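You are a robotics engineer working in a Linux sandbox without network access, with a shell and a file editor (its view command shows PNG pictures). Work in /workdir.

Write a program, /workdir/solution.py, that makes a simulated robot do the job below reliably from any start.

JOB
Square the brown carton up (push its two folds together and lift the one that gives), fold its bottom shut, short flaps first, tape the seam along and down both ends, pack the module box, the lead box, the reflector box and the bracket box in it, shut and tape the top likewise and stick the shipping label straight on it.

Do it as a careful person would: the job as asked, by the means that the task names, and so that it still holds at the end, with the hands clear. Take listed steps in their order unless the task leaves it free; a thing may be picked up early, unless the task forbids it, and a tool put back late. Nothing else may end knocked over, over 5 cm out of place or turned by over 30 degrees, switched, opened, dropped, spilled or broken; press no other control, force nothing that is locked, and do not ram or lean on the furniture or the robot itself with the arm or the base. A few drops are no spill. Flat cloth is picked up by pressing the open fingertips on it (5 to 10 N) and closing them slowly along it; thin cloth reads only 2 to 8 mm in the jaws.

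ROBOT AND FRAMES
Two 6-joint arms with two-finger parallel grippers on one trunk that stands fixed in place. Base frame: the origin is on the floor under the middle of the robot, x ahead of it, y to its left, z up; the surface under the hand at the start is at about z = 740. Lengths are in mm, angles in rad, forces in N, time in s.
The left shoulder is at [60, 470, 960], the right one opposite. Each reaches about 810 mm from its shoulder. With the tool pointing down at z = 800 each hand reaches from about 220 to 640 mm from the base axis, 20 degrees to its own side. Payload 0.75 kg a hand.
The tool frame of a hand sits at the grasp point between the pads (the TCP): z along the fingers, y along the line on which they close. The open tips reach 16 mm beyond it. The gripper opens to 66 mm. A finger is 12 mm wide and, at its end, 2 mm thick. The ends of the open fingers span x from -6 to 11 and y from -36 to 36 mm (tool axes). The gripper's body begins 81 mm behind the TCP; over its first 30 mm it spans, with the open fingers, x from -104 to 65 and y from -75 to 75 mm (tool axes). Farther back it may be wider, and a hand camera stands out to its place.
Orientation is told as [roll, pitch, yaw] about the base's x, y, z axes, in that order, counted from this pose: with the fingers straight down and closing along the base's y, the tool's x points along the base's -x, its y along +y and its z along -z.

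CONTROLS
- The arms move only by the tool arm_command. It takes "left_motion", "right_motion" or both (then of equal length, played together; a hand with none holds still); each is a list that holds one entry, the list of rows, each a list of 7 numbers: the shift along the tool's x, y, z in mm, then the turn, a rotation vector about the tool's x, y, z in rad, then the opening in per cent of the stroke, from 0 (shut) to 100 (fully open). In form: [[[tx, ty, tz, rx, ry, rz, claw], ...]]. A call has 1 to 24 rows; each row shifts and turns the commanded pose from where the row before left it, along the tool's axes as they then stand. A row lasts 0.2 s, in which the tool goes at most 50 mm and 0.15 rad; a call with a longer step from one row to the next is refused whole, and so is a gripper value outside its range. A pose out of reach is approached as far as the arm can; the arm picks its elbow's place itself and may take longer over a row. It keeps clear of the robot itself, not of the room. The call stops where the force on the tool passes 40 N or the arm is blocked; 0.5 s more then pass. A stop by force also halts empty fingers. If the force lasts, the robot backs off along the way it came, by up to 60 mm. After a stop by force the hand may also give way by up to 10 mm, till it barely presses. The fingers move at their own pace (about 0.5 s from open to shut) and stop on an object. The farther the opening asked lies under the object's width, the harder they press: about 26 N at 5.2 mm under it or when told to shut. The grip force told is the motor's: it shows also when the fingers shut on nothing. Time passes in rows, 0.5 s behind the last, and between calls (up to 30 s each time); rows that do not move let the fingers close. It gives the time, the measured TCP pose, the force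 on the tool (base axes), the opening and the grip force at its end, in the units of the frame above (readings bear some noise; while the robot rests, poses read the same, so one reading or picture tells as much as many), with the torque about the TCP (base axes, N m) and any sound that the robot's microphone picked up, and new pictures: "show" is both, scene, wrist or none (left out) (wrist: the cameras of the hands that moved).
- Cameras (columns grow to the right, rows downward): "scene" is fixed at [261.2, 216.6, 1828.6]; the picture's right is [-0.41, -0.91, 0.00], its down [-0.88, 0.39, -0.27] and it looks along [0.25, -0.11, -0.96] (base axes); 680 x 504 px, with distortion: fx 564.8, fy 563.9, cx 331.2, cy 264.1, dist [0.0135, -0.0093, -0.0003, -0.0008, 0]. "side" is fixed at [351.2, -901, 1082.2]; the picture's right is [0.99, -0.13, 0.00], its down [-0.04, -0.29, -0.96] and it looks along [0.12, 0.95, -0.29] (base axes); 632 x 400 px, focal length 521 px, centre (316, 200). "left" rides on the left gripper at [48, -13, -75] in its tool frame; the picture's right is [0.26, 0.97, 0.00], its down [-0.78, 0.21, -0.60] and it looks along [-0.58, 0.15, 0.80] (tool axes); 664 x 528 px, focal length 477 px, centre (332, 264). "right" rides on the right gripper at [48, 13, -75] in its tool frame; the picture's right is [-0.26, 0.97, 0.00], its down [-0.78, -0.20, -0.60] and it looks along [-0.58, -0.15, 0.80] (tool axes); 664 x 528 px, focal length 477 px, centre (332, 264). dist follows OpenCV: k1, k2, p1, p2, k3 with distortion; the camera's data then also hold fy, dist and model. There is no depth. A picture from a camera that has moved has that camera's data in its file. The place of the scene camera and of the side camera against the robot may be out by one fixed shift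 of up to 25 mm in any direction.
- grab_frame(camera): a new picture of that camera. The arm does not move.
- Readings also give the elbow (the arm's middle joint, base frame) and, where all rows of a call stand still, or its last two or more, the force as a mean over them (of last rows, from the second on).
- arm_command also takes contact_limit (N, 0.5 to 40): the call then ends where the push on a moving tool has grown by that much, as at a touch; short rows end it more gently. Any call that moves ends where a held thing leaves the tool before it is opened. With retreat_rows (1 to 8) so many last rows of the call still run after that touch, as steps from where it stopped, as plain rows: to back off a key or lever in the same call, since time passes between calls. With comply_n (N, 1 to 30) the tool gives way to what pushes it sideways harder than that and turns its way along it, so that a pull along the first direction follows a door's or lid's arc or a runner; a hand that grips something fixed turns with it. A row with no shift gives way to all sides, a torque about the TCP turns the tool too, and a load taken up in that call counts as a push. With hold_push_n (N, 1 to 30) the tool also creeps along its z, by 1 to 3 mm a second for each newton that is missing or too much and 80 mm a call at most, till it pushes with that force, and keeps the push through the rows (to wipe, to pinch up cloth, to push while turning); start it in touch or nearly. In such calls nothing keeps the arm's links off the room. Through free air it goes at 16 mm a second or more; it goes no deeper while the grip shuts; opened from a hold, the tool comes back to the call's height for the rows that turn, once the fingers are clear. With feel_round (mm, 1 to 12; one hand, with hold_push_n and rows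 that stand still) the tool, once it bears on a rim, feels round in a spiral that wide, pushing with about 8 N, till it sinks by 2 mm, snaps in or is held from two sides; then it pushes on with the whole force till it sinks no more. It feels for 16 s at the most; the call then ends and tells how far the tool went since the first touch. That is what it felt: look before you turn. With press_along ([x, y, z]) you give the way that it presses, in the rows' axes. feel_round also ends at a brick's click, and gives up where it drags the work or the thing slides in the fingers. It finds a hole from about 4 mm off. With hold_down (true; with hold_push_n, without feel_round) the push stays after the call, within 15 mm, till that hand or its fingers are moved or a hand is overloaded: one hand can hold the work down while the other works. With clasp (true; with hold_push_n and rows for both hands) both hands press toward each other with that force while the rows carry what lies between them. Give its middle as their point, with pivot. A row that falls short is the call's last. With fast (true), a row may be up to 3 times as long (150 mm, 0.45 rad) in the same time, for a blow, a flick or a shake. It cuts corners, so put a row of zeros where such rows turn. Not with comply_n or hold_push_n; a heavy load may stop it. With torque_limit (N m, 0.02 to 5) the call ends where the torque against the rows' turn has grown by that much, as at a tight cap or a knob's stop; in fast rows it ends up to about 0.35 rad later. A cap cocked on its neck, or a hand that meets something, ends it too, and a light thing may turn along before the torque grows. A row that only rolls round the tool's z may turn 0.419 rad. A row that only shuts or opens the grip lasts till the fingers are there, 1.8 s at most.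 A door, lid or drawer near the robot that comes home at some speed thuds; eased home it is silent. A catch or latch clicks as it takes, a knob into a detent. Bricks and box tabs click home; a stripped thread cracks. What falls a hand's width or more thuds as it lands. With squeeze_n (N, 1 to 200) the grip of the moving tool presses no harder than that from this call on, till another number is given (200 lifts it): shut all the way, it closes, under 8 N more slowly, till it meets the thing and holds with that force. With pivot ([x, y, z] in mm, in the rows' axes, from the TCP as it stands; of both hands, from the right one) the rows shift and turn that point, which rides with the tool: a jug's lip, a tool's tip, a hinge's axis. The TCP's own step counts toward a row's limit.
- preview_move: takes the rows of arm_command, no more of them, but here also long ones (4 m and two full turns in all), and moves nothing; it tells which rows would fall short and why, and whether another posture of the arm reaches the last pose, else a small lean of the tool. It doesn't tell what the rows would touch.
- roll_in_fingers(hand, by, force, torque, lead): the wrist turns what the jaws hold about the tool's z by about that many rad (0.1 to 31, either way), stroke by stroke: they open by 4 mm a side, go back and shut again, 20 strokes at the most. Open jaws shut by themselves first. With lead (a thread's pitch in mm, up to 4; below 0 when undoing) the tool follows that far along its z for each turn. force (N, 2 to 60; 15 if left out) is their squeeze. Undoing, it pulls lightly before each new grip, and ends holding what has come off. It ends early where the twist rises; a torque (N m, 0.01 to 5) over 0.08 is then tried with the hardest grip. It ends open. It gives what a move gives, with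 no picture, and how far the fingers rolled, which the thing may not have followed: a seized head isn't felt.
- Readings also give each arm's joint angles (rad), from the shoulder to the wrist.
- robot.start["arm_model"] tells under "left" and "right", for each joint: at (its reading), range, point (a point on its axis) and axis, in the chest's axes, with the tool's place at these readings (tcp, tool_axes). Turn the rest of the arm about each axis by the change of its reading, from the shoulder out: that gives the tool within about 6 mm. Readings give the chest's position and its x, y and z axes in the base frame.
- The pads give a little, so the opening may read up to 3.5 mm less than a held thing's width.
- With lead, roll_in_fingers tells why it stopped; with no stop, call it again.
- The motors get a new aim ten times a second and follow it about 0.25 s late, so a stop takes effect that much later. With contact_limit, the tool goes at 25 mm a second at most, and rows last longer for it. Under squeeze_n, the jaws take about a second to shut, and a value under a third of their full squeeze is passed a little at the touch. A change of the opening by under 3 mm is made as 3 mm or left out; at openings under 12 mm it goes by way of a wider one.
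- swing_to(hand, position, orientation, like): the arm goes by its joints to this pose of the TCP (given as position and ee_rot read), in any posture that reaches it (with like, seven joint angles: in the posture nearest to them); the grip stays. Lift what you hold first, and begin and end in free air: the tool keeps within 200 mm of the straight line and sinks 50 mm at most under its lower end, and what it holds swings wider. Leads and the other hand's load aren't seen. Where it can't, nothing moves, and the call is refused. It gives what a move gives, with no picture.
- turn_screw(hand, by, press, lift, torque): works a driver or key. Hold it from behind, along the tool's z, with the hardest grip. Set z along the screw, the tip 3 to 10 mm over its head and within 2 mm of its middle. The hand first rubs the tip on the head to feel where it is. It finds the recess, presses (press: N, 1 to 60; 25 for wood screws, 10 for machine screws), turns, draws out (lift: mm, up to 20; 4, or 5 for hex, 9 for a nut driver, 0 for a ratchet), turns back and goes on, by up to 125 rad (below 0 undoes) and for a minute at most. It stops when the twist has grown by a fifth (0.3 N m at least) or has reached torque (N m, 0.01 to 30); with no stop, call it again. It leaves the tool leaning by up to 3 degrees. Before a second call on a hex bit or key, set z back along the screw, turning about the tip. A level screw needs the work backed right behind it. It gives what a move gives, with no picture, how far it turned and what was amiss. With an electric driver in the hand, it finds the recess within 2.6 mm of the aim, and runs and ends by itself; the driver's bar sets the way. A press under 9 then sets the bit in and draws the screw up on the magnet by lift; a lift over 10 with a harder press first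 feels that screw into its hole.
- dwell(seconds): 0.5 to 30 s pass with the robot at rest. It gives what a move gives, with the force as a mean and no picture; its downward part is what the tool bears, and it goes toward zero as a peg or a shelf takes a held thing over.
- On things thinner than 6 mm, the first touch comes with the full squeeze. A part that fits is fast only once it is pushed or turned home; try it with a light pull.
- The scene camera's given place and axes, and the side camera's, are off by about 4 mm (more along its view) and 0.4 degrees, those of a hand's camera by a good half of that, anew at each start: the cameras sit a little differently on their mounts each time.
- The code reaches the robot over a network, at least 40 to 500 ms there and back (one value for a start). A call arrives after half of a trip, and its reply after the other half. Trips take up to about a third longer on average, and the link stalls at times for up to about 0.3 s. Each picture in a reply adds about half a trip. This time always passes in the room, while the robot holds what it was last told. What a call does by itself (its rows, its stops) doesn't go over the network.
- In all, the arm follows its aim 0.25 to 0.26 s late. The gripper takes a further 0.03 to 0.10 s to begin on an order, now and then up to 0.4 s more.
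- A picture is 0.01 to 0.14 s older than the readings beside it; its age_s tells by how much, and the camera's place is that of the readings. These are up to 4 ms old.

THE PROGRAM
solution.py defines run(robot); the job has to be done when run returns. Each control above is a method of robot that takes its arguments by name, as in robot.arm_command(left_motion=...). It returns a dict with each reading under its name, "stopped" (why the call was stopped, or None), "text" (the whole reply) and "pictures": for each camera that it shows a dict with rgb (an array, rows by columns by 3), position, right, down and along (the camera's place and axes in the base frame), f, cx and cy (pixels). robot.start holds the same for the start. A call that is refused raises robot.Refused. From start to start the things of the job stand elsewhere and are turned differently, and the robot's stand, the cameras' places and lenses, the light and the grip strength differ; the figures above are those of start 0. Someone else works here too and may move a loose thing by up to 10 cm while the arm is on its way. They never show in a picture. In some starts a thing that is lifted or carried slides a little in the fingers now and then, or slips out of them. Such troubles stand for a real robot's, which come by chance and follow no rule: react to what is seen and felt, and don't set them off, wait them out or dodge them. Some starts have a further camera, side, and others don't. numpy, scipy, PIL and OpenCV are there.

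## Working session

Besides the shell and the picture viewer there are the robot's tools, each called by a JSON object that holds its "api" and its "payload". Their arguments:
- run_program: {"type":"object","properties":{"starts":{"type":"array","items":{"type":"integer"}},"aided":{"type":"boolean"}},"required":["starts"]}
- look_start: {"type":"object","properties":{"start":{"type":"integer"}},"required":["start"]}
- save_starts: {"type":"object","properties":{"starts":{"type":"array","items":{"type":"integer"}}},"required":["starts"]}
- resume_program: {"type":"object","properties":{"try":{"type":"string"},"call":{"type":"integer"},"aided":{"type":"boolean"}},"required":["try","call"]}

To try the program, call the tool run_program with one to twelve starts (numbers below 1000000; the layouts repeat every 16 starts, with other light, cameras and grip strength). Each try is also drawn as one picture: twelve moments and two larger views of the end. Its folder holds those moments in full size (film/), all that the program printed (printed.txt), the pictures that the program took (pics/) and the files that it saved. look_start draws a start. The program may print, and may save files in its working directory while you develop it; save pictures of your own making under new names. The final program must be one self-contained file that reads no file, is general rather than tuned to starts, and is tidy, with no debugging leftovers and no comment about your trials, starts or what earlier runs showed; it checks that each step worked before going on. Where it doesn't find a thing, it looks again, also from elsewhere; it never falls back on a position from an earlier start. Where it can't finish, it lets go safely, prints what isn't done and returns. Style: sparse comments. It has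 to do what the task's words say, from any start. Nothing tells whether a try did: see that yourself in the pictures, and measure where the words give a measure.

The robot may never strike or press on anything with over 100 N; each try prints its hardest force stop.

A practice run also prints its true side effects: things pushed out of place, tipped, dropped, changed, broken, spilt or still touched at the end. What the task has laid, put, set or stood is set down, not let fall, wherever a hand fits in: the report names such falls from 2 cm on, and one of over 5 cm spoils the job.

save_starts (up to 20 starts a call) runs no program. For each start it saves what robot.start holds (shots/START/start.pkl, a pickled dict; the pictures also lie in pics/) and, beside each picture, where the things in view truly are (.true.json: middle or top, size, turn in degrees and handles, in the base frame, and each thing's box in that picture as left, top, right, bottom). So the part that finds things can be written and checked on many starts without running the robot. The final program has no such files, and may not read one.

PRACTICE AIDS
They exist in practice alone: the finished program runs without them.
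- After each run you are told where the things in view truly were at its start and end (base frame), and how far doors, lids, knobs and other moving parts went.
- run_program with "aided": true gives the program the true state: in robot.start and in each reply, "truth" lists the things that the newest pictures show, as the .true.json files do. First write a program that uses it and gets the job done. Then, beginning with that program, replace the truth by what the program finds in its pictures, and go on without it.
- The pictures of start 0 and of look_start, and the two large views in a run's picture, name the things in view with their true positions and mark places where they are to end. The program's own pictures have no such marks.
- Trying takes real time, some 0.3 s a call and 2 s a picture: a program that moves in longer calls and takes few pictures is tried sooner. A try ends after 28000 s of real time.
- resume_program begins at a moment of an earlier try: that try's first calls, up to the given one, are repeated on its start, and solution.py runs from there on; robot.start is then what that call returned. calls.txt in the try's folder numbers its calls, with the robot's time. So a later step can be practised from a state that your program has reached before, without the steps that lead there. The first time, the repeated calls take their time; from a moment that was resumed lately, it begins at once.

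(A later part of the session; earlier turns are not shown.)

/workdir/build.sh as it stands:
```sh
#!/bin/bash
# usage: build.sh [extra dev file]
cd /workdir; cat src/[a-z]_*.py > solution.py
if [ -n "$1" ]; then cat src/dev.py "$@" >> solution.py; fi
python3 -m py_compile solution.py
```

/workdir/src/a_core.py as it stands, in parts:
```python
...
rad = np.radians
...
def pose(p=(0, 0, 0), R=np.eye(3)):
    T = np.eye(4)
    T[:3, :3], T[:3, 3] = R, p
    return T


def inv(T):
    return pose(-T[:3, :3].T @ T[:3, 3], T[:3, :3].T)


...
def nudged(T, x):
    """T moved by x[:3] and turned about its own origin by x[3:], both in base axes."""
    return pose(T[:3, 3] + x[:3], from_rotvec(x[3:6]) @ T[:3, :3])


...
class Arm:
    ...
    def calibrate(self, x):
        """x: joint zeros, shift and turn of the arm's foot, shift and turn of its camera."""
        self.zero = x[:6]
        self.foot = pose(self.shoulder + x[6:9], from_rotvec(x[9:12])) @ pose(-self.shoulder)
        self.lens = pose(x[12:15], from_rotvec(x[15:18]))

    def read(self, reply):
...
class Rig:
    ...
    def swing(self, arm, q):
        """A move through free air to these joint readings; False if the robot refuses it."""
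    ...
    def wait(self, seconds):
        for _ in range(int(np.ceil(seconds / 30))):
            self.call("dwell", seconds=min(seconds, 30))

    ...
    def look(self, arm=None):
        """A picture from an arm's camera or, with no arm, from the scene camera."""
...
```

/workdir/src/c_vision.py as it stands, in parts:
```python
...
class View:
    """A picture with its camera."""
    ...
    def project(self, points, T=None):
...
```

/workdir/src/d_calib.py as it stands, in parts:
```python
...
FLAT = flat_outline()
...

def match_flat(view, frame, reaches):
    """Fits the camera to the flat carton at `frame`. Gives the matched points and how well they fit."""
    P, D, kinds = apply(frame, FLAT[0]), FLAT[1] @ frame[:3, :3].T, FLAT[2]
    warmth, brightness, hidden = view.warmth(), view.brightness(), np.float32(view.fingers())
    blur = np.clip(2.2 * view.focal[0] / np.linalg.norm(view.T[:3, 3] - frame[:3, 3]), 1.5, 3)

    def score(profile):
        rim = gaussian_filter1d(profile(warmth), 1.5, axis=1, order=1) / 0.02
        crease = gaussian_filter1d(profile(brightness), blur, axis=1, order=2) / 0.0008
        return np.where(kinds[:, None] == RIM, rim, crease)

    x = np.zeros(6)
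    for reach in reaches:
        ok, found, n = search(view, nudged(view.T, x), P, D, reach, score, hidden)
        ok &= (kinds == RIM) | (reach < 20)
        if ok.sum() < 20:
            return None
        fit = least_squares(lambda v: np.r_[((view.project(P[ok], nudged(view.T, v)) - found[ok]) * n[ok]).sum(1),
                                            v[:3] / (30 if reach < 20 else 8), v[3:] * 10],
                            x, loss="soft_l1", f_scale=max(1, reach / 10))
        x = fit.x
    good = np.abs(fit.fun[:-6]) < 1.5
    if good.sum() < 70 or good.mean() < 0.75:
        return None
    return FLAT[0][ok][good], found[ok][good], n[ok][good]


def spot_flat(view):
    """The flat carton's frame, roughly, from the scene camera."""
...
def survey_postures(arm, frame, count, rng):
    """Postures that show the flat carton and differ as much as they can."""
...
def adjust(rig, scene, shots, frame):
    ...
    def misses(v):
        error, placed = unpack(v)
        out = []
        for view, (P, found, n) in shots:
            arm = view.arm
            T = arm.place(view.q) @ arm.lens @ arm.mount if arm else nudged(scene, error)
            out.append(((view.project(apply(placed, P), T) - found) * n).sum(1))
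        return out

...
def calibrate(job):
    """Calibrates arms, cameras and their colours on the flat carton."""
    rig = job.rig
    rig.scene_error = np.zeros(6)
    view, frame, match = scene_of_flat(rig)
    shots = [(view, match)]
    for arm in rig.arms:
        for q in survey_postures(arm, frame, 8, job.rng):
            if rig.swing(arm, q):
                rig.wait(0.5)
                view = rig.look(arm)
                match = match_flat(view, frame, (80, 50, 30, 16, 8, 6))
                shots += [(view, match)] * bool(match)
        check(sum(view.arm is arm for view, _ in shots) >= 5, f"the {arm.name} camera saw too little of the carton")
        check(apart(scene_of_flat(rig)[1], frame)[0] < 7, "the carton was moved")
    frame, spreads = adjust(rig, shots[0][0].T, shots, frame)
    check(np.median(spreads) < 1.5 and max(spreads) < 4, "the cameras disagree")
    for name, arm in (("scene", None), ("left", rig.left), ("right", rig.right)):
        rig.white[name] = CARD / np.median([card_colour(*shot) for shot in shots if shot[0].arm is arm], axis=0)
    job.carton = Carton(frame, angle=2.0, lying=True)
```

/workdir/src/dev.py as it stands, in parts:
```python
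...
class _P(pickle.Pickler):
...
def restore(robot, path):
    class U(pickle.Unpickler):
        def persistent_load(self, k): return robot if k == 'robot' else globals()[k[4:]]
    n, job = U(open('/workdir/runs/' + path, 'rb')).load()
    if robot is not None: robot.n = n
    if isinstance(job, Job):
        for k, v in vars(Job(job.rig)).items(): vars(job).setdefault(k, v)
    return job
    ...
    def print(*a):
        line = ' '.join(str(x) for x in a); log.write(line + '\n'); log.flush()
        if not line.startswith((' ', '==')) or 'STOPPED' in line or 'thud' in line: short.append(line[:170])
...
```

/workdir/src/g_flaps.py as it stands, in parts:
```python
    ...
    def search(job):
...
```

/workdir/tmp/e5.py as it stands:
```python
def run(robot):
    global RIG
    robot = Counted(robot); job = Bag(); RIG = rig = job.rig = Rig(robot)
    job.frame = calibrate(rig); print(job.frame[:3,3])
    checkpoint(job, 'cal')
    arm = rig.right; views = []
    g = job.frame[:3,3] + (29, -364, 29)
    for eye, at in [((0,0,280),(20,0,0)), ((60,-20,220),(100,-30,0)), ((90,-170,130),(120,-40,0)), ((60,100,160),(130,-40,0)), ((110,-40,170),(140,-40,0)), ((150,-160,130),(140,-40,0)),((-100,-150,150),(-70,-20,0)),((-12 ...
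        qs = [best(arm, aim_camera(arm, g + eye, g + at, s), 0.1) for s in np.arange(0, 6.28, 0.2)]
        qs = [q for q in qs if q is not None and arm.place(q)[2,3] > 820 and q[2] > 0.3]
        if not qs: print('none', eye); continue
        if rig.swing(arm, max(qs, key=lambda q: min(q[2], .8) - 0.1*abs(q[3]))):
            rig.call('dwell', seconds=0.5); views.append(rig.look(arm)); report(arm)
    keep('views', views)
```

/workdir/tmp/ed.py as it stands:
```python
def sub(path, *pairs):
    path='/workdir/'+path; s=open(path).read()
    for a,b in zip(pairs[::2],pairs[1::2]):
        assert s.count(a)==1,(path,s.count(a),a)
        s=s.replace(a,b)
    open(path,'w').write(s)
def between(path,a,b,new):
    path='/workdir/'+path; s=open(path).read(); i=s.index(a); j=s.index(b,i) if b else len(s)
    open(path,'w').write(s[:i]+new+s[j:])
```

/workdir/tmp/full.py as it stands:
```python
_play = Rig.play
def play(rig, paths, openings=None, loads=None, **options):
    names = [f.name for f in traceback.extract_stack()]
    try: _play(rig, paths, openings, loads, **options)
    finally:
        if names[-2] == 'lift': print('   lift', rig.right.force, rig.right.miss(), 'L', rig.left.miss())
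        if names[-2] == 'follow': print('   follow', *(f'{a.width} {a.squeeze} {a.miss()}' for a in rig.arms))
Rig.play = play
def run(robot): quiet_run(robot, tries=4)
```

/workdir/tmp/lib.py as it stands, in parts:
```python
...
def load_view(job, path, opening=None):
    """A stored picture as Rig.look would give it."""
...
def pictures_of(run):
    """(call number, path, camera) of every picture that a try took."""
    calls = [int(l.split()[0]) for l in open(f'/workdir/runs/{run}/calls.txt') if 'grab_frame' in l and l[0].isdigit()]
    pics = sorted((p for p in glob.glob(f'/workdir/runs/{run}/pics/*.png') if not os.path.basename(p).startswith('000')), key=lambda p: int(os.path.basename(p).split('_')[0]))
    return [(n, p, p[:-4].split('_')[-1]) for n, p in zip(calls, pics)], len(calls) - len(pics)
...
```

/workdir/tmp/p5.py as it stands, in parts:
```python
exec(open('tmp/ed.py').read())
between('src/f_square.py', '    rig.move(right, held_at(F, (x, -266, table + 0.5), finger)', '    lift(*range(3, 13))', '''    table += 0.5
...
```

```bash
cd /workdir && cat > tmp/p.py <<'E'
exec(open('tmp/ed.py').read())
sub('src/d_calib.py', '''def match_flat(view, frame, reaches):
    """Fits the camera to the flat carton at `frame`. Gives the matched points and how well they fit."""
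''', '''def match_flat(view, frame, reaches, error=pose()):
    """Fits the camera to the flat carton at `frame`, from a guess at its error.
    Gives the matched points, where they are in the picture, their normals and the error."""
''', """    x = np.zeros(6)
    for reach in reaches:
        ok, found, n = search(view, nudged(view.T, x), P""", """    x, T = np.zeros(6), view.T @ error
    for reach in reaches:
        ok, found, n = search(view, nudged(T, x), P""", "view.project(P[ok], nudged(view.T, v))", "view.project(P[ok], nudged(T, v))",
"""    return FLAT[0][ok][good], found[ok][good], n[ok][good]
""", '''    return FLAT[0][ok][good], found[ok][good], n[ok][good], inv(view.T) @ nudged(T, x)


def match_views(views, frame):
    """A hand camera's views with their matches. The error found in one view is a guess for the others."""
    matches, errors = {}, [pose()] + [pose(R=turn(rad(angle))) for turn in (rot_x, rot_y) for angle in (6, -6)]
    for error in errors:
        for view in views:
            if view not in matches and (match := match_flat(view, frame, (80, 50, 30, 16, 8, 6), error)):
                matches[view] = match
                errors.append(match[3])
    return list(matches.items())
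''', "for view, (P, found, n) in shots:", "for view, (P, found, n, _) in shots:",
"""        for q in survey_postures(arm, frame, 8, job.rng):
            if rig.swing(arm, q):
                rig.wait(0.5)
                view = rig.look(arm)
                match = match_flat(view, frame, (80, 50, 30, 16, 8, 6))
                shots += [(view, match)] * bool(match)
""", """        views = []
        for q in survey_postures(arm, frame, 8, job.rng):
            if rig.swing(arm, q):
                rig.wait(0.5)
                views.append(rig.look(arm))
        shots += match_views(views, frame)
""")
E
python3 tmp/p.py; python3 --version; cat > tmp/t7.py <<'E'
exec(open('/workdir/tmp/lib.py').read())
run='127_start142'
job = restore(None, f'{run}/ck_00_calibrate.pkl')
for a in job.rig.arms: a.calibrate(np.zeros(18))
job.rig.white={k:None for k in job.rig.white}; job.rig.scene_error=np.zeros(6)
P,_=pictures_of(run)
frame=spot_flat(load_view(job,P[0][1]))
from PIL import Image
V=[]
for k,p,c in P:
    if k<=107 and c=='right':
        pic=json.load(open(p[:-4]+'.json')); pic['rgb']=np.asarray(Image.open(p).convert('RGB'))
        v=View(pic,None,job.rig.right); v.opening=66; V.append(v)
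for part in (V[:8],V[8:]):
    t=time.time(); M=match_views(part,frame); print(len(M), time.time()-t)
    for v,m in M: print(len(m[0]), m[3][:3,3], np.degrees(Rotation.from_matrix(m[3][:3,:3]).as_rotvec()))
E
python3 tmp/t7.py; sed -n 1,200p src/a_core.py
```

```text
Python 3.13.15
8 0.8728156089782715
99 [-21.5 -13.    0.2] [ 0.2  4.1 -5.2]
136 [-0.1 19.4 14.9] [-0.1  3.4 -5.9]
120 [ -2.5 -20.6   6.4] [ 0.1  4.8 -5.8]
89 [  7.1 -20.8  -0.1] [-0.1  4.4 -5.6]
103 [-21.8  -7.6  11.8] [ 0.4  4.9 -5.9]
101 [-18.  -17.4   7.7] [ 0.3  4.4 -5.8]
104 [13.  -8.9  7.8] [-0.6  4.5 -5.4]
111 [ -8.6 -20.5  11.8] [-0.4  4.9 -5.7]
8 0.8313097953796387
105 [-16.8 -18.2  -1.2] [ 0.3  4.5 -5.1]
109 [-25.7   2.   11.7] [ 0.8  4.7 -5.6]
103 [-14.9 -19.    8. ] [ 0.3  4.4 -5.8]
144 [-15.4  16.9  16.1] [ 0.4  3.6 -6. ]
123 [-13.4 -19.   13.3] [-0.4  5.1 -5.8]
119 [  7.7 -18.2   1.6] [ 0.   4.7 -5.4]
114 [14.1 -5.4  9.8] [-0.7  4.4 -5.3]
138 [-11.7  18.9  11.1] [ 0.3  3.5 -5.5]
"""Squares up, tapes, packs, shuts and labels the shipping carton with two soft arms."""
from contextlib import suppress
from itertools import combinations, product

import cv2
import numpy as np
from scipy.ndimage import gaussian_filter1d, map_coordinates
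from scipy.optimize import least_squares
from scipy.spatial.transform import Rotation

TABLE = 740.0
EX, EY, EZ = np.eye(3)
DOWN = np.diag([-1.0, 1.0, -1.0])
rad = np.radians


class Failed(Exception):
    """A step could not be done."""


def check(condition, trouble):
    if not condition:
        raise Failed(trouble)


# ---------------------------------------------------------------- geometry

def vec(*values):
    return np.array(values, float)


def unit(v):
    return np.asarray(v, float) / np.linalg.norm(v)


def wrap(angle, period=2 * np.pi):
    return (angle + period / 2) % period - period / 2


def rot_x(a):
    c, s = np.cos(a), np.sin(a)
    return np.array([[1, 0, 0], [0, c, -s], [0, s, c]])


def rot_y(a):
    c, s = np.cos(a), np.sin(a)
    return np.array([[c, 0, s], [0, 1, 0], [-s, 0, c]])


def rot_z(a):
    c, s = np.cos(a), np.sin(a)
    return np.array([[c, -s, 0], [s, c, 0], [0, 0, 1]])


def from_rotvec(v):
    return cv2.Rodrigues(np.array(v, float))[0]


def to_rotvec(R):
    return Rotation.from_matrix(R).as_rotvec()


def pose(p=(0, 0, 0), R=np.eye(3)):
    T = np.eye(4)
    T[:3, :3], T[:3, 3] = R, p
    return T


def inv(T):
    return pose(-T[:3, :3].T @ T[:3, 3], T[:3, :3].T)


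def apply(T, points):
    return np.asarray(points, float) @ T[:3, :3].T + T[:3, 3]


def shifted(T, d):
    return pose(T[:3, 3] + d, T[:3, :3])


def nudged(T, x):
    """T moved by x[:3] and turned about its own origin by x[3:], both in base axes."""
    return pose(T[:3, 3] + x[:3], from_rotvec(x[3:6]) @ T[:3, :3])


def planar(x, y, yaw, z=TABLE):
    return pose((x, y, z), rot_z(yaw))


def heading(T):
    return np.arctan2(T[1, 0], T[0, 0])


def azimuth_of(direction):
    return np.degrees(np.arctan2(direction[1], direction[0]))


def blend(A, B, t):
    turn = to_rotvec(A[:3, :3].T @ B[:3, :3])
    return pose(A[:3, 3] + t * (B[:3, 3] - A[:3, 3]), A[:3, :3] @ from_rotvec(t * turn))


def apart(A, B):
    return np.linalg.norm(A[:3, 3] - B[:3, 3]), np.linalg.norm(to_rotvec(A[:3, :3].T @ B[:3, :3]))


def tool_axes(along, across):
    """Tool orientation with the fingers along `along`, closing as near along `across` as can be."""
    z = unit(along)
    x = unit(np.cross(across, z))
    return np.column_stack([x, np.cross(z, x), z])


def line(A, B, step=20.0, turn=0.09):
    """Poses from A (left out) to B."""
    d, a = apart(A, B)
    n = max(1, int(np.ceil(max(d / step, a / turn))))
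    return [blend(A, B, (k + 1) / n) for k in range(n)]


def through(poses, step=20.0, turn=0.09):
    return [T for A, B in zip(poses, poses[1:]) for T in line(A, B, step, turn)]


# ---------------------------------------------------------------- arms

UPPER, FORE, HAND, CRANK = 305.9, 300.0, 199.7, 0.1974
LOW = vec(-3.054, -1.815, 0.035, -3.054, -1.832, -3.054)
HIGH = vec(3.054, 1.221, 3.106, 3.054, 2.199, 3.054)
STROKE = 66.0
TIP = vec(3, 0, 16)
# mass (kg) of upper arm, forearm, wrist and hand
MASSES = (0.8, 0.85, 0.15, 0.75)
# joint stiffness in N m per rad
STIFFNESS = vec(155, 210, 300, 80, 120, 30)


def margin(q):
    return min((q - LOW).min(), (HIGH - q).min())


class Arm:
    """Kinematics of one arm, its calibration, and what it was last told."""

    def __init__(self, name, start):
        self.name = name
        self.side = 1 if name == "left" else -1
        model = start["arm_model"][name]
        self.shoulder = vec(*model["point"][1]) + start["chest position"]
        self.calibrate(np.zeros(18))
        self.read(start)
        self.q = np.delete(model["at"], 2)
        self.aim, self.way, self.trim = self.q.copy(), np.zeros(6), np.zeros(6)
        self.told = self.forward(self.q)
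        self.claw = 100.0
        self.load = []
        self.carried = np.zeros((0, 3))
        self.mount = inv(self.told) @ camera_pose(start["pictures"][name])

    def calibrate(self, x):
        """x: joint zeros, shift and turn of the arm's foot, shift and turn of its camera."""
        self.zero = x[:6]
        self.foot = pose(self.shoulder + x[6:9], from_rotvec(x[9:12])) @ pose(-self.shoulder)
        self.lens = pose(x[12:15], from_rotvec(x[15:18]))

    def read(self, reply):
        self.q = np.delete(reply[self.name + "_joint angles"], 2)
        R = Rotation.from_euler("xyz", reply[self.name + "_ee_rot"]).as_matrix() @ DOWN
        for q in self.backward(pose(reply[self.name + "_position"], R)):
            if np.abs(wrap(q - self.q)).max() < 0.05:
                self.q = self.q + wrap(q - self.q)
        self.width, self.squeeze = reply[self.name + "_gripper_width"], reply[self.name + "_gripper_force"]
        self.force = vec(*reply[self.name + "_contact_force"])

    def links(self, q):
        """Joint axes, elbow, wrist and tool orientation of the nominal arm."""
        m = -self.side
        A = rot_z(m * q[0])
        B = A @ rot_y(q[1] + q[2])
        C = B @ rot_z(m * q[3])
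        R = C @ rot_y(q[4]) @ rot_z(m * q[5])
        elbow = self.shoulder + UPPER * (A @ rot_y(q[1] + CRANK))[:, 2]
        axes = np.array([m * EZ, A[:, 1], A[:, 1], m * B[:, 2], C[:, 1], m * R[:, 2]])
        return axes, elbow, elbow + FORE * B[:, 2], R

    def forward(self, q):
        _, _, wrist, R = self.links(q)
        return pose(wrist + HAND * R[:, 2], R)

    def backward(self, T):
        m = -self.side
        d = T[:3, 3] - HAND * T[:3, 2] - self.shoulder
        c = (d @ d - UPPER ** 2 - FORE ** 2) / (2 * UPPER * FORE)
        if abs(c) > 1:
            return []
        bend = np.arccos(c)
        lean = np.arctan2(np.hypot(d[0], d[1]), d[2]) - np.arctan2(FORE * np.sin(bend), UPPER + FORE * c)
        yaw = np.arctan2(d[1], d[0])
        M = (rot_z(yaw) @ rot_y(lean + bend)).T @ T[:3, :3]
        return [vec(m * yaw, lean - CRANK, bend + CRANK, m * np.arctan2(s * M[1, 2], s * M[0, 2]),
```

```bash
cd /workdir && rm -rf old/src_0245 && cp -r src old/src_0245 && ./build.sh tmp/full.py
```

```text
(no output)
```

{"api": "run_program", "payload": {"starts": [147,148,149,150,151,152,153,154,155,156,157,158], "aided": true}}

```text
start 147: the program ran to its end; ended at 295 s after 162 calls; force stops 1, the hardest at 45 N; side effects: wp carton back bottom is still touched; picture: runs/128_start147/film.png
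truly, at the start (base frame, mm): brown carton middle [389.0, 115.0, 742.0], turned -110.0 degrees; module box middle [260.0, 458.0, 758.0], turned 68.0 degrees; brown carton inside top [347.0, 130.0, 818.0], turned -110.0 degrees; lead box middle [380.0, 381.0, 755.0], turned -32.0 degrees; reflector box middle [376.0, 489.0, 751.0], turned -90.0 degrees; bracket box middle [369.0, -329.0, 756.0], turned 10.0 degrees; shipping label middle [555.0, 377.0, 815.0], turned -107.0 degrees; brown carton back bottom flap middle [255.0, 4.0, 751.0], turned to 0.0 degrees (shut 90.0, open 0.0); brown carton back wall middle [339.0, -26.0, 751.0], turned to 178.0 degrees (shut 90.0, open 0.0); brown carton front bottom flap middle [306.0, 145.0, 742.0], turned to 0.0 degrees (shut 90.0, open 0.0); brown carton left bottom flap middle [321.0, 177.0, 748.0], turned to 0.0 degrees (shut 90.0, open 0.0); brown carton back top flap middle [423.0, -56.0, 751.0], turned to 0.0 degrees (shut 90.0, open 0.0); brown carton left wall middle [401.0, 148.0, 748.0], turned to 2.0 degrees (shut 90.0, open 0.0); brown carton front top flap middle [473.0, 85.0, 742.0], turned to 0.0 degrees (shut 90.0, open 0.0); brown carton left top flap middle [481.0, 119.0, 748.0], turned to 0.0 degrees (shut 90.0, open 0.0); label feeder middle [580.0, 369.0, 777.0], turned -107.0 degrees
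truly, at the end (base frame, mm): brown carton middle [324.0, 426.0, 884.0], turned 83.0 degrees; module box middle [260.0, 458.0, 758.0], turned 68.0 degrees; brown carton inside top [252.0, 434.0, 833.0], turned 83.0 degrees; lead box middle [354.0, 336.0, 755.0], turned -57.0 degrees; reflector box middle [483.0, 349.0, 751.0], turned -11.0 degrees; bracket box middle [369.0, -329.0, 756.0], turned 10.0 degrees; shipping label middle [555.0, 377.0, 815.0], turned -107.0 degrees; brown carton right bottom flap middle [247.0, 605.0, 876.0], turned to -1.1 degrees (shut 90.0, open 0.0); brown carton right wall middle [323.0, 595.0, 839.0], turned to 40.6 degrees (shut 90.0, open 0.0); brown carton front bottom flap middle [244.0, 435.0, 922.0], turned to -0.5 degrees (shut 90.0, open 0.0); brown carton back bottom flap middle [213.0, 553.0, 826.0], turned to -6.0 degrees (shut 90.0, open 0.0); brown carton back wall middle [295.0, 544.0, 792.0], turned to 139.4 degrees (shut 90.0, open 0.0); brown carton right top flap middle [400.0, 587.0, 804.0], turned to -1.2 degrees (shut 90.0, open 0.0); brown carton left bottom flap middle [219.0, 383.0, 872.0], turned to -1.2 degrees (shut 90.0, open 0.0); brown carton back top flap middle [376.0, 535.0, 756.0], turned to 2.2 degrees (shut 90.0, open 0.0); brown carton left wall middle [296.0, 374.0, 837.0], turned to 40.6 degrees (shut 90.0, open 0.0)
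truly, parts that move: brown carton back bottom flap turns from 90 (shut) to 0 (open) degrees: 0 at the start, -9.8 to 2 on the way, -6 at the end; brown carton back wall turns from 90 (shut) to 0 (open) degrees: 178 at the start, 101 to 178 on the way, 139.4 at the end; brown carton front bottom flap turns from 90 (shut) to 0 (open) degrees: 0 at the start, -6 to 1.7 on the way, -0.5 at the end; brown carton left bottom flap turns from 90 (shut) to 0 (open) degrees: 0 at the start, -1.3 to 0.7 on the way, -1.2 at the end; brown carton back top flap turns from 90 (shut) to 0 (open) degrees: 0 at the start, -0.6 to 2.3 on the way, 2.2 at the end; brown carton left wall turns from 90 (shut) to 0 (open) degrees: 2 at the start, 2 to 79 on the way, 40.6 at the end; brown carton front top flap turns from 90 (shut) to 0 (open) degrees: 0 at the start, 0 to 3.3 on the way, 1.5 at the end; brown carton left top flap turns from 90 (shut) to 0 (open) degrees: 0 at the start, -1.4 to 0.5 on the way, -1.4 at the end
open flat: the carton is not as it should be
   #156 swing_to: stopped (left hand): the force on the tool passed its limit at 45 N (the readings are from after the stop); the commanded pose is now the measured one |
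open flat: stopped (left hand): the force on the tool passed its limit at 45 N (the readings are from after the stop); the commanded pose is now the measured one
stand up: there is no room
stand up: there is no room
stand up: there is no room
stand up: there is no room
GAVE UP Failed('there is no room') ['stand_up:1887', 'with_room:1632', 'cheapest:531', 'cheapest:524', 'trial:1621', 'plan_aside:1591', 'cheapest:531']
end [162] | true [310. 485. 838.] az 83 axis [ 90 -10 -42] th 41 bb=-6 bt=2

start 148: the program ran to its end; ended at 2166 s after 918 calls; force stops 0; side effects: none; picture: runs/128_start148/film.png
truly, at the start (base frame, mm): brown carton middle [475.0, 105.0, 742.0], turned -90.0 degrees; module box middle [410.0, 472.0, 758.0], turned 82.0 degrees; brown carton inside top [430.0, 105.0, 818.0], turned -90.0 degrees; lead box middle [669.0, 140.0, 755.0], turned 77.0 degrees; reflector box middle [529.0, 462.0, 751.0], turned 18.0 degrees; bracket box middle [380.0, -439.0, 756.0], turned 107.0 degrees; shipping label middle [605.0, 320.0, 815.0], turned -90.0 degrees; brown carton back bottom flap middle [386.0, -45.0, 751.0], turned to 0.0 degrees (shut 90.0, open 0.0); brown carton back wall middle [475.0, -45.0, 751.0], turned to 178.0 degrees (shut 90.0, open 0.0); brown carton front bottom flap middle [386.0, 105.0, 742.0], turned to 0.0 degrees (shut 90.0, open 0.0); brown carton back top flap middle [564.0, -45.0, 751.0], turned to 0.0 degrees (shut 90.0, open 0.0); brown carton left bottom flap middle [390.0, 140.0, 748.0], turned to 0.0 degrees (shut 90.0, open 0.0); red tape gun middle [504.0, -260.0, 769.0], turned 0.0 degrees; brown carton left wall middle [475.0, 140.0, 748.0], turned to 2.0 degrees (shut 90.0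, open 0.0); brown carton front top flap middle [564.0, 105.0, 742.0], turned to 0.0 degrees (shut 90.0, open 0.0); brown carton left top flap middle [560.0, 140.0, 748.0], turned to 0.0 degrees (shut 90.0, open 0.0)
truly, at the end (base frame, mm): brown carton middle [347.0, -68.0, 792.0], turned 141.0 degrees; module box middle [421.0, 31.0, 765.0], turned 141.0 degrees; brown carton inside top [396.0, -8.0, 748.0], turned 141.0 degrees; lead box middle [373.0, -34.0, 758.0], turned 51.0 degrees; reflector box middle [375.0, -28.0, 784.0], turned 51.0 degrees; bracket box middle [375.0, -31.0, 811.0], turned 51.0 degrees; shipping label middle [413.0, 17.0, 845.0], turned -129.0 degrees
truly, parts that move: brown carton back bottom flap turns from 90 (shut) to 0 (open) degrees: 0 at the start, -6.4 to 90.4 on the way, 90 at the end; brown carton back wall turns from 90 (shut) to 0 (open) degrees: 178 at the start, 57.2 to 178 on the way, 92.6 at the end; brown carton front bottom flap turns from 90 (shut) to 0 (open) degrees: 0 at the start, -2.5 to 90.4 on the way, 90 at the end; brown carton back top flap turns from 90 (shut) to 0 (open) degrees: 0 at the start, -99.3 to 90.3 on the way, 90.3 at the end; brown carton left bottom flap turns from 90 (shut) to 0 (open) degrees: 0 at the start, 0 to 140.1 on the way, 89.7 at the end; brown carton left wall turns from 90 (shut) to 0 (open) degrees: 2 at the start, 2 to 122.8 on the way, 87.4 at the end; brown carton front top flap turns from 90 (shut) to 0 (open) degrees: 0 at the start, -100.9 to 90.3 on the way, 90.2 at the end; brown carton left top flap turns from 90 (shut) to 0 (open) degrees: 0 at the start, 0 to 136.7 on the way, 90 at the end
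calibrate: the cameras disagree
pack: the left hand finds no way to get there

start 149: the program ran to its end; ended at 1937 s after 861 calls; force stops 0; side effects: none; picture: runs/128_start149/film.png
truly, at the start (base frame, mm): brown carton middle [397.0, 156.0, 742.0], turned -86.0 degrees; module box middle [350.0, 440.0, 758.0], turned -79.0 degrees; brown carton inside top [352.0, 154.0, 818.0], turned -86.0 degrees; lead box middle [591.0, 153.0, 755.0], turned 21.0 degrees; reflector box middle [460.0, 347.0, 751.0], turned 139.0 degrees; bracket box middle [334.0, -355.0, 756.0], turned 131.0 degrees; shipping label middle [568.0, 412.0, 815.0], turned -98.0 degrees; brown carton back bottom flap middle [318.0, 1.0, 751.0], turned to 0.0 degrees (shut 90.0, open 0.0); brown carton back wall middle [407.0, 7.0, 751.0], turned to 178.0 degrees (shut 90.0, open 0.0); brown carton front bottom flap middle [308.0, 151.0, 742.0], turned to 0.0 degrees (shut 90.0, open 0.0); brown carton left bottom flap middle [310.0, 186.0, 748.0], turned to 0.0 degrees (shut 90.0, open 0.0); brown carton back top flap middle [495.0, 13.0, 751.0], turned to 0.0 degrees (shut 90.0, open 0.0); brown carton left wall middle [394.0, 192.0, 748.0], turned to 2.0 degrees (shut 90.0, open 0.0); red tape gun middle [492.0, -162.0, 769.0], turned 10.0 degrees; brown carton front top flap middle [485.0, 162.0, 742.0], turned to 0.0 degrees (shut 90.0, open 0.0); brown carton left top flap middle [479.0, 197.0, 748.0], turned to 0.0 degrees (shut 90.0, open 0.0)
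truly, at the end (base frame, mm): brown carton middle [335.0, -51.0, 792.0], turned 149.0 degrees; module box middle [397.0, 54.0, 765.0], turned -31.0 degrees; brown carton inside top [374.0, 15.0, 748.0], turned 149.0 degrees; lead box middle [355.0, -12.0, 758.0], turned 59.0 degrees; reflector box middle [356.0, -8.0, 784.0], turned 59.0 degrees; bracket box middle [354.0, -14.0, 811.0], turned 60.0 degrees; shipping label middle [391.0, 42.0, 845.0], turned -121.0 degrees
truly, parts that move: brown carton back bottom flap turns from 90 (shut) to 0 (open) degrees: 0 at the start, -7.5 to 90.4 on the way, 90 at the end; brown carton back wall turns from 90 (shut) to 0 (open) degrees: 178 at the start, 54.4 to 178 on the way, 90.1 at the end; brown carton front bottom flap turns from 90 (shut) to 0 (open) degrees: 0 at the start, -1.1 to 90.3 on the way, 90 at the end; brown carton left bottom flap turns from 90 (shut) to 0 (open) degrees: 0 at the start, 0 to 141.5 on the way, 89.7 at the end; brown carton back top flap turns from 90 (shut) to 0 (open) degrees: 0 at the start, -98.8 to 90.3 on the way, 90.3 at the end; brown carton left wall turns from 90 (shut) to 0 (open) degrees: 2 at the start, 2 to 125.6 on the way, 89.9 at the end; brown carton front top flap turns from 90 (shut) to 0 (open) degrees: 0 at the start, -100.2 to 90.3 on the way, 90.2 at the end; brown carton left top flap turns from 90 (shut) to 0 (open) degrees: 0 at the start, -0.2 to 136.7 on the way, 90 at the end
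   #501 swing_to: stopped (left hand): the held thing left the tool; the commanded pose is now the measured one | STOPPED stopped (left hand): the held thing left the too
pack: stopped (left hand): the held thing left the tool; the commanded pose is now the measured one

start 150: the program ran to its end; ended at 2012 s after 825 calls; force stops 0; side effects: none; picture: runs/128_start150/film.png
truly, at the start (base frame, mm): module box middle [263.0, 326.0, 758.0], turned -70.0 degrees; brown carton inside top [267.0, 38.0, 818.0], turned -87.0 degrees; lead box middle [422.0, 255.0, 755.0], turned 1.0 degrees; reflector box middle [387.0, 405.0, 751.0], turned -109.0 degrees; bracket box middle [359.0, -483.0, 756.0], turned 117.0 degrees; shipping label middle [520.0, 286.0, 815.0], turned -82.0 degrees; brown carton back wall middle [320.0, -110.0, 751.0], turned to 178.0 degrees (shut 90.0, open 0.0); brown carton back top flap middle [409.0, -105.0, 751.0], turned to 0.0 degrees (shut 90.0, open 0.0); brown carton front top flap middle [401.0, 45.0, 742.0], turned to 0.0 degrees (shut 90.0, open 0.0); label feeder middle [546.0, 290.0, 777.0], turned -82.0 degrees; brown carton left wall middle [310.0, 75.0, 748.0], turned to 2.0 degrees (shut 90.0, open 0.0); brown carton left top flap middle [395.0, 80.0, 748.0], turned to 0.0 degrees (shut 90.0, open 0.0); brown carton right wall middle [322.0, -145.0, 744.0], turned to 2.0 degrees (shut 90.0, open 0.0); brown carton right top flap middle [407.0, -140.0, 744.0], turned to -0.0 degrees (shut 90.0, open 0.0); brown carton back bottom flap middle [232.0, -115.0, 751.0], turned to 0.0 degrees (shut 90.0, open 0.0); brown carton front bottom flap middle [223.0, 35.0, 742.0], turned to 0.0 degrees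 (shut 90.0, open 0.0)
truly, at the end (base frame, mm): brown carton middle [357.0, -67.0, 792.0], turned 139.0 degrees; module box middle [431.0, 28.0, 765.0], turned -39.0 degrees; brown carton inside top [407.0, -8.0, 748.0], turned 139.0 degrees; lead box middle [382.0, -32.0, 758.0], turned -130.0 degrees; reflector box middle [382.0, -31.0, 784.0], turned -130.0 degrees; bracket box middle [383.0, -32.0, 811.0], turned 50.0 degrees; shipping label middle [423.0, 18.0, 845.0], turned -130.0 degrees; sensor housing middle [375.0, 900.0, 751.0], turned -80.0 degrees
truly, parts that move: brown carton back wall turns from 90 (shut) to 0 (open) degrees: 178 at the start, 56.7 to 178 on the way, 92.5 at the end; brown carton back top flap turns from 90 (shut) to 0 (open) degrees: 0 at the start, -98 to 90.3 on the way, 90.3 at the end; brown carton front top flap turns from 90 (shut) to 0 (open) degrees: 0 at the start, -99.7 to 90.3 on the way, 90.1 at the end; brown carton left wall turns from 90 (shut) to 0 (open) degrees: 2 at the start, 2 to 123.3 on the way, 87.5 at the end; brown carton left top flap turns from 90 (shut) to 0 (open) degrees: 0 at the start, 0 to 136.7 on the way, 90 at the end; brown carton right wall turns from 90 (shut) to 0 (open) degrees: 2 at the start, 2 to 123.3 on the way, 87.5 at the end; brown carton right top flap turns from 90 (shut) to 0 (open) degrees: -0 at the start, -0 to 136.4 on the way, 90 at the end; brown carton back bottom flap turns from 90 (shut) to 0 (open) degrees: 0 at the start, -7.5 to 90.3 on the way, 90 at the end

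start 151: the program ran to its end; ended at 2191 s after 804 calls; force stops 0; side effects: none; picture: runs/128_start151/film.png
truly, at the start (base frame, mm): brown carton middle [390.0, 10.0, 742.0], turned -75.0 degrees; module box middle [347.0, 305.0, 758.0], turned -90.0 degrees; brown carton inside top [347.0, -2.0, 818.0], turned -75.0 degrees; lead box middle [455.0, 212.0, 755.0], turned -175.0 degrees; reflector box middle [412.0, 448.0, 751.0], turned 27.0 degrees; bracket box middle [306.0, -480.0, 756.0], turned -87.0 degrees; shipping label middle [574.0, 325.0, 815.0], turned -119.0 degrees; label feeder middle [596.0, 312.0, 777.0], turned -119.0 degrees; brown carton left top flap middle [462.0, 66.0, 748.0], turned to 0.0 degrees (shut 90.0, open 0.0); brown carton left wall middle [380.0, 44.0, 748.0], turned to 2.0 degrees (shut 90.0, open 0.0); brown carton left bottom flap middle [298.0, 21.0, 748.0], turned to 0.0 degrees (shut 90.0, open 0.0); brown carton front bottom flap middle [304.0, -14.0, 742.0], turned to 0.0 degrees (shut 90.0, open 0.0); brown carton back bottom flap middle [344.0, -158.0, 751.0], turned to 0.0 degrees (shut 90.0, open 0.0); brown carton front top flap middle [475.0, 33.0, 742.0], turned to 0.0 degrees (shut 90.0, open 0.0); brown carton back wall middle [429.0, -135.0, 751.0], turned to 178.0 degrees (shut 90.0, open 0.0); brown carton back top flap middle [515.0, -111.0, 751.0], turned to 0.0 degrees (shut 90.0, open 0.0)
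truly, at the end (base frame, mm): brown carton middle [353.0, -65.0, 792.0], turned 141.0 degrees; module box middle [427.0, 32.0, 765.0], turned -38.0 degrees; brown carton inside top [402.0, -5.0, 748.0], turned 141.0 degrees; lead box middle [377.0, -28.0, 758.0], turned -130.0 degrees; reflector box middle [382.0, -26.0, 784.0], turned -129.0 degrees; bracket box middle [380.0, -31.0, 811.0], turned 51.0 degrees; shipping label middle [420.0, 18.0, 845.0], turned -130.0 degrees
truly, parts that move: brown carton left top flap turns from 90 (shut) to 0 (open) degrees: 0 at the start, -1 to 136.8 on the way, 90 at the end; brown carton left wall turns from 90 (shut) to 0 (open) degrees: 2 at the start, 2 to 124.4 on the way, 90 at the end; brown carton left bottom flap turns from 90 (shut) to 0 (open) degrees: 0 at the start, 0 to 140.7 on the way, 89.7 at the end; brown carton front bottom flap turns from 90 (shut) to 0 (open) degrees: 0 at the start, -1.4 to 90.3 on the way, 90 at the end; brown carton back bottom flap turns from 90 (shut) to 0 (open) degrees: 0 at the start, -7.8 to 90.3 on the way, 90 at the end; brown carton front top flap turns from 90 (shut) to 0 (open) degrees: 0 at the start, -100.4 to 90.3 on the way, 90.1 at the end; brown carton back wall turns from 90 (shut) to 0 (open) degrees: 178 at the start, 55.6 to 178 on the way, 90 at the end; brown carton back top flap turns from 90 (shut) to 0 (open) degrees: 0 at the start, -100.3 to 90.3 on the way, 90.3 at the end
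   #415 arm_command: stopped in row 6 (left hand): the force on the tool changed by as much as was asked; the commanded pose now lies on the row's line, as far along as t
pack: stopped in row 6 (left hand): the force on the tool changed by as much as was asked; the commanded pose now lies on the row's line, as far along as the tool got

start 152: the program ran to its end; ended at 1214 s after 620 calls; force stops 0; side effects: none; picture: runs/128_start152/film.png
truly, at the start (base frame, mm): brown carton middle [475.0, -45.0, 742.0], turned -90.0 degrees; module box middle [356.0, 291.0, 758.0], turned 65.0 degrees; brown carton inside top [430.0, -45.0, 818.0], turned -90.0 degrees; lead box middle [506.0, 115.0, 755.0], turned 91.0 degrees; reflector box middle [483.0, 235.0, 751.0], turned -49.0 degrees; bracket box middle [482.0, -531.0, 756.0], turned 168.0 degrees; shipping label middle [605.0, 170.0, 815.0], turned -90.0 degrees; brown carton back bottom flap middle [386.0, -195.0, 751.0], turned to 0.0 degrees (shut 90.0, open 0.0); brown carton left bottom flap middle [390.0, -10.0, 748.0], turned to 0.0 degrees (shut 90.0, open 0.0); brown carton front bottom flap middle [386.0, -45.0, 742.0], turned to 0.0 degrees (shut 90.0, open 0.0); brown carton right bottom flap middle [390.0, -230.0, 744.0], turned to -0.0 degrees (shut 90.0, open 0.0); brown carton left wall middle [475.0, -10.0, 748.0], turned to 2.0 degrees (shut 90.0, open 0.0); brown carton back wall middle [475.0, -195.0, 751.0], turned to 178.0 degrees (shut 90.0, open 0.0); label feeder middle [631.0, 170.0, 777.0], turned -90.0 degrees; brown carton right wall middle [475.0, -230.0, 744.0], turned to 2.0 degrees (shut 90.0, open 0.0); brown carton left top flap middle [560.0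, -10.0, 748.0], turned to 0.0 degrees (shut 90.0, open 0.0)
truly, at the end (base frame, mm): brown carton middle [312.0, -38.0, 866.0], turned -48.0 degrees; module box middle [356.0, 291.0, 758.0], turned 65.0 degrees; brown carton inside top [369.0, 14.0, 911.0], turned -48.0 degrees; lead box middle [506.0, 115.0, 755.0], turned 91.0 degrees; reflector box middle [483.0, 235.0, 751.0], turned -49.0 degrees; bracket box middle [482.0, -531.0, 756.0], turned 168.0 degrees; shipping label middle [605.0, 170.0, 815.0], turned -90.0 degrees; sensor housing middle [415.0, 875.0, 751.0], turned -96.0 degrees; sensor housing middle [475.0, 800.0, 751.0], turned -80.0 degrees
truly, parts that move: brown carton back bottom flap turns from 90 (shut) to 0 (open) degrees: 0 at the start, -7.8 to 90.3 on the way, 90.3 at the end; brown carton left bottom flap turns from 90 (shut) to 0 (open) degrees: 0 at the start, 0 to 139.6 on the way, 90 at the end; brown carton front bottom flap turns from 90 (shut) to 0 (open) degrees: 0 at the start, -1.1 to 90.3 on the way, 90.2 at the end; brown carton right bottom flap turns from 90 (shut) to 0 (open) degrees: -0 at the start, -0 to 139.5 on the way, 90 at the end; brown carton left wall turns from 90 (shut) to 0 (open) degrees: 2 at the start, 2 to 125.1 on the way, 88.9 at the end; brown carton back wall turns from 90 (shut) to 0 (open) degrees: 178 at the start, 54.9 to 178 on the way, 91.1 at the end; brown carton right wall turns from 90 (shut) to 0 (open) degrees: 2 at the start, 2 to 125.1 on the way, 88.9 at the end; brown carton left top flap turns from 90 (shut) to 0 (open) degrees: 0 at the start, -1.3 to 0 on the way, -0.9 at the end
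   #335 swing_to: heard: thud | stopped (right hand): the held thing left the tool; the commanded pose is now the measured one | STOPPED stopped (right hand): the held th
tape seam: stopped (right hand): the held thing left the tool; the commanded pose is now the measured one
tape seam: the tape does not run along the seam and down both ends
tape seam: the tape gun is nowhere in sight
tape seam: the tape gun is nowhere in sight
GAVE UP Failed('the tape gun is nowhere in sight') ['tape_seam:2745', 'apply_tape:2729', 'recover_gun:2376', 'survey_seam:2263', 'survey:3220', 'survey:1442', 'find:1422'
end [620] | true [([312.0, -38.0, 866.0], -48.0, 90)]

start 153: the program ran to its end; ended at 2057 s after 821 calls; force stops 0; side effects: none; picture: runs/128_start153/film.png
truly, at the start (base frame, mm): brown carton middle [430.0, 44.0, 742.0], turned -101.0 degrees; module box middle [310.0, 286.0, 758.0], turned 111.0 degrees; brown carton inside top [386.0, 52.0, 818.0], turned -101.0 degrees; lead box middle [417.0, 284.0, 755.0], turned -106.0 degrees; reflector box middle [403.0, 440.0, 751.0], turned -19.0 degrees; bracket box middle [435.0, -485.0, 756.0], turned 88.0 degrees; shipping label middle [600.0, 293.0, 815.0], turned -91.0 degrees; brown carton back bottom flap middle [315.0, -87.0, 751.0], turned to 0.0 degrees (shut 90.0, open 0.0); brown carton back wall middle [402.0, -104.0, 751.0], turned to 178.0 degrees (shut 90.0, open 0.0); brown carton right bottom flap middle [312.0, -123.0, 744.0], turned to -0.0 degrees (shut 90.0, open 0.0); brown carton right wall middle [396.0, -138.0, 744.0], turned to 2.0 degrees (shut 90.0, open 0.0); brown carton front bottom flap middle [342.0, 60.0, 742.0], turned to 0.0 degrees (shut 90.0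, open 0.0); brown carton back top flap middle [489.0, -120.0, 751.0], turned to 0.0 degrees (shut 90.0, open 0.0); brown carton left bottom flap middle [352.0, 94.0, 748.0], turned to 0.0 degrees (shut 90.0, open 0.0); brown carton left wall middle [436.0, 78.0, 748.0], turned to 2.0 degrees (shut 90.0, open 0.0); brown carton front top flap middle [517.0, 27.0, 742.0], turned to 0.0 degrees (shut 90.0, open 0.0)
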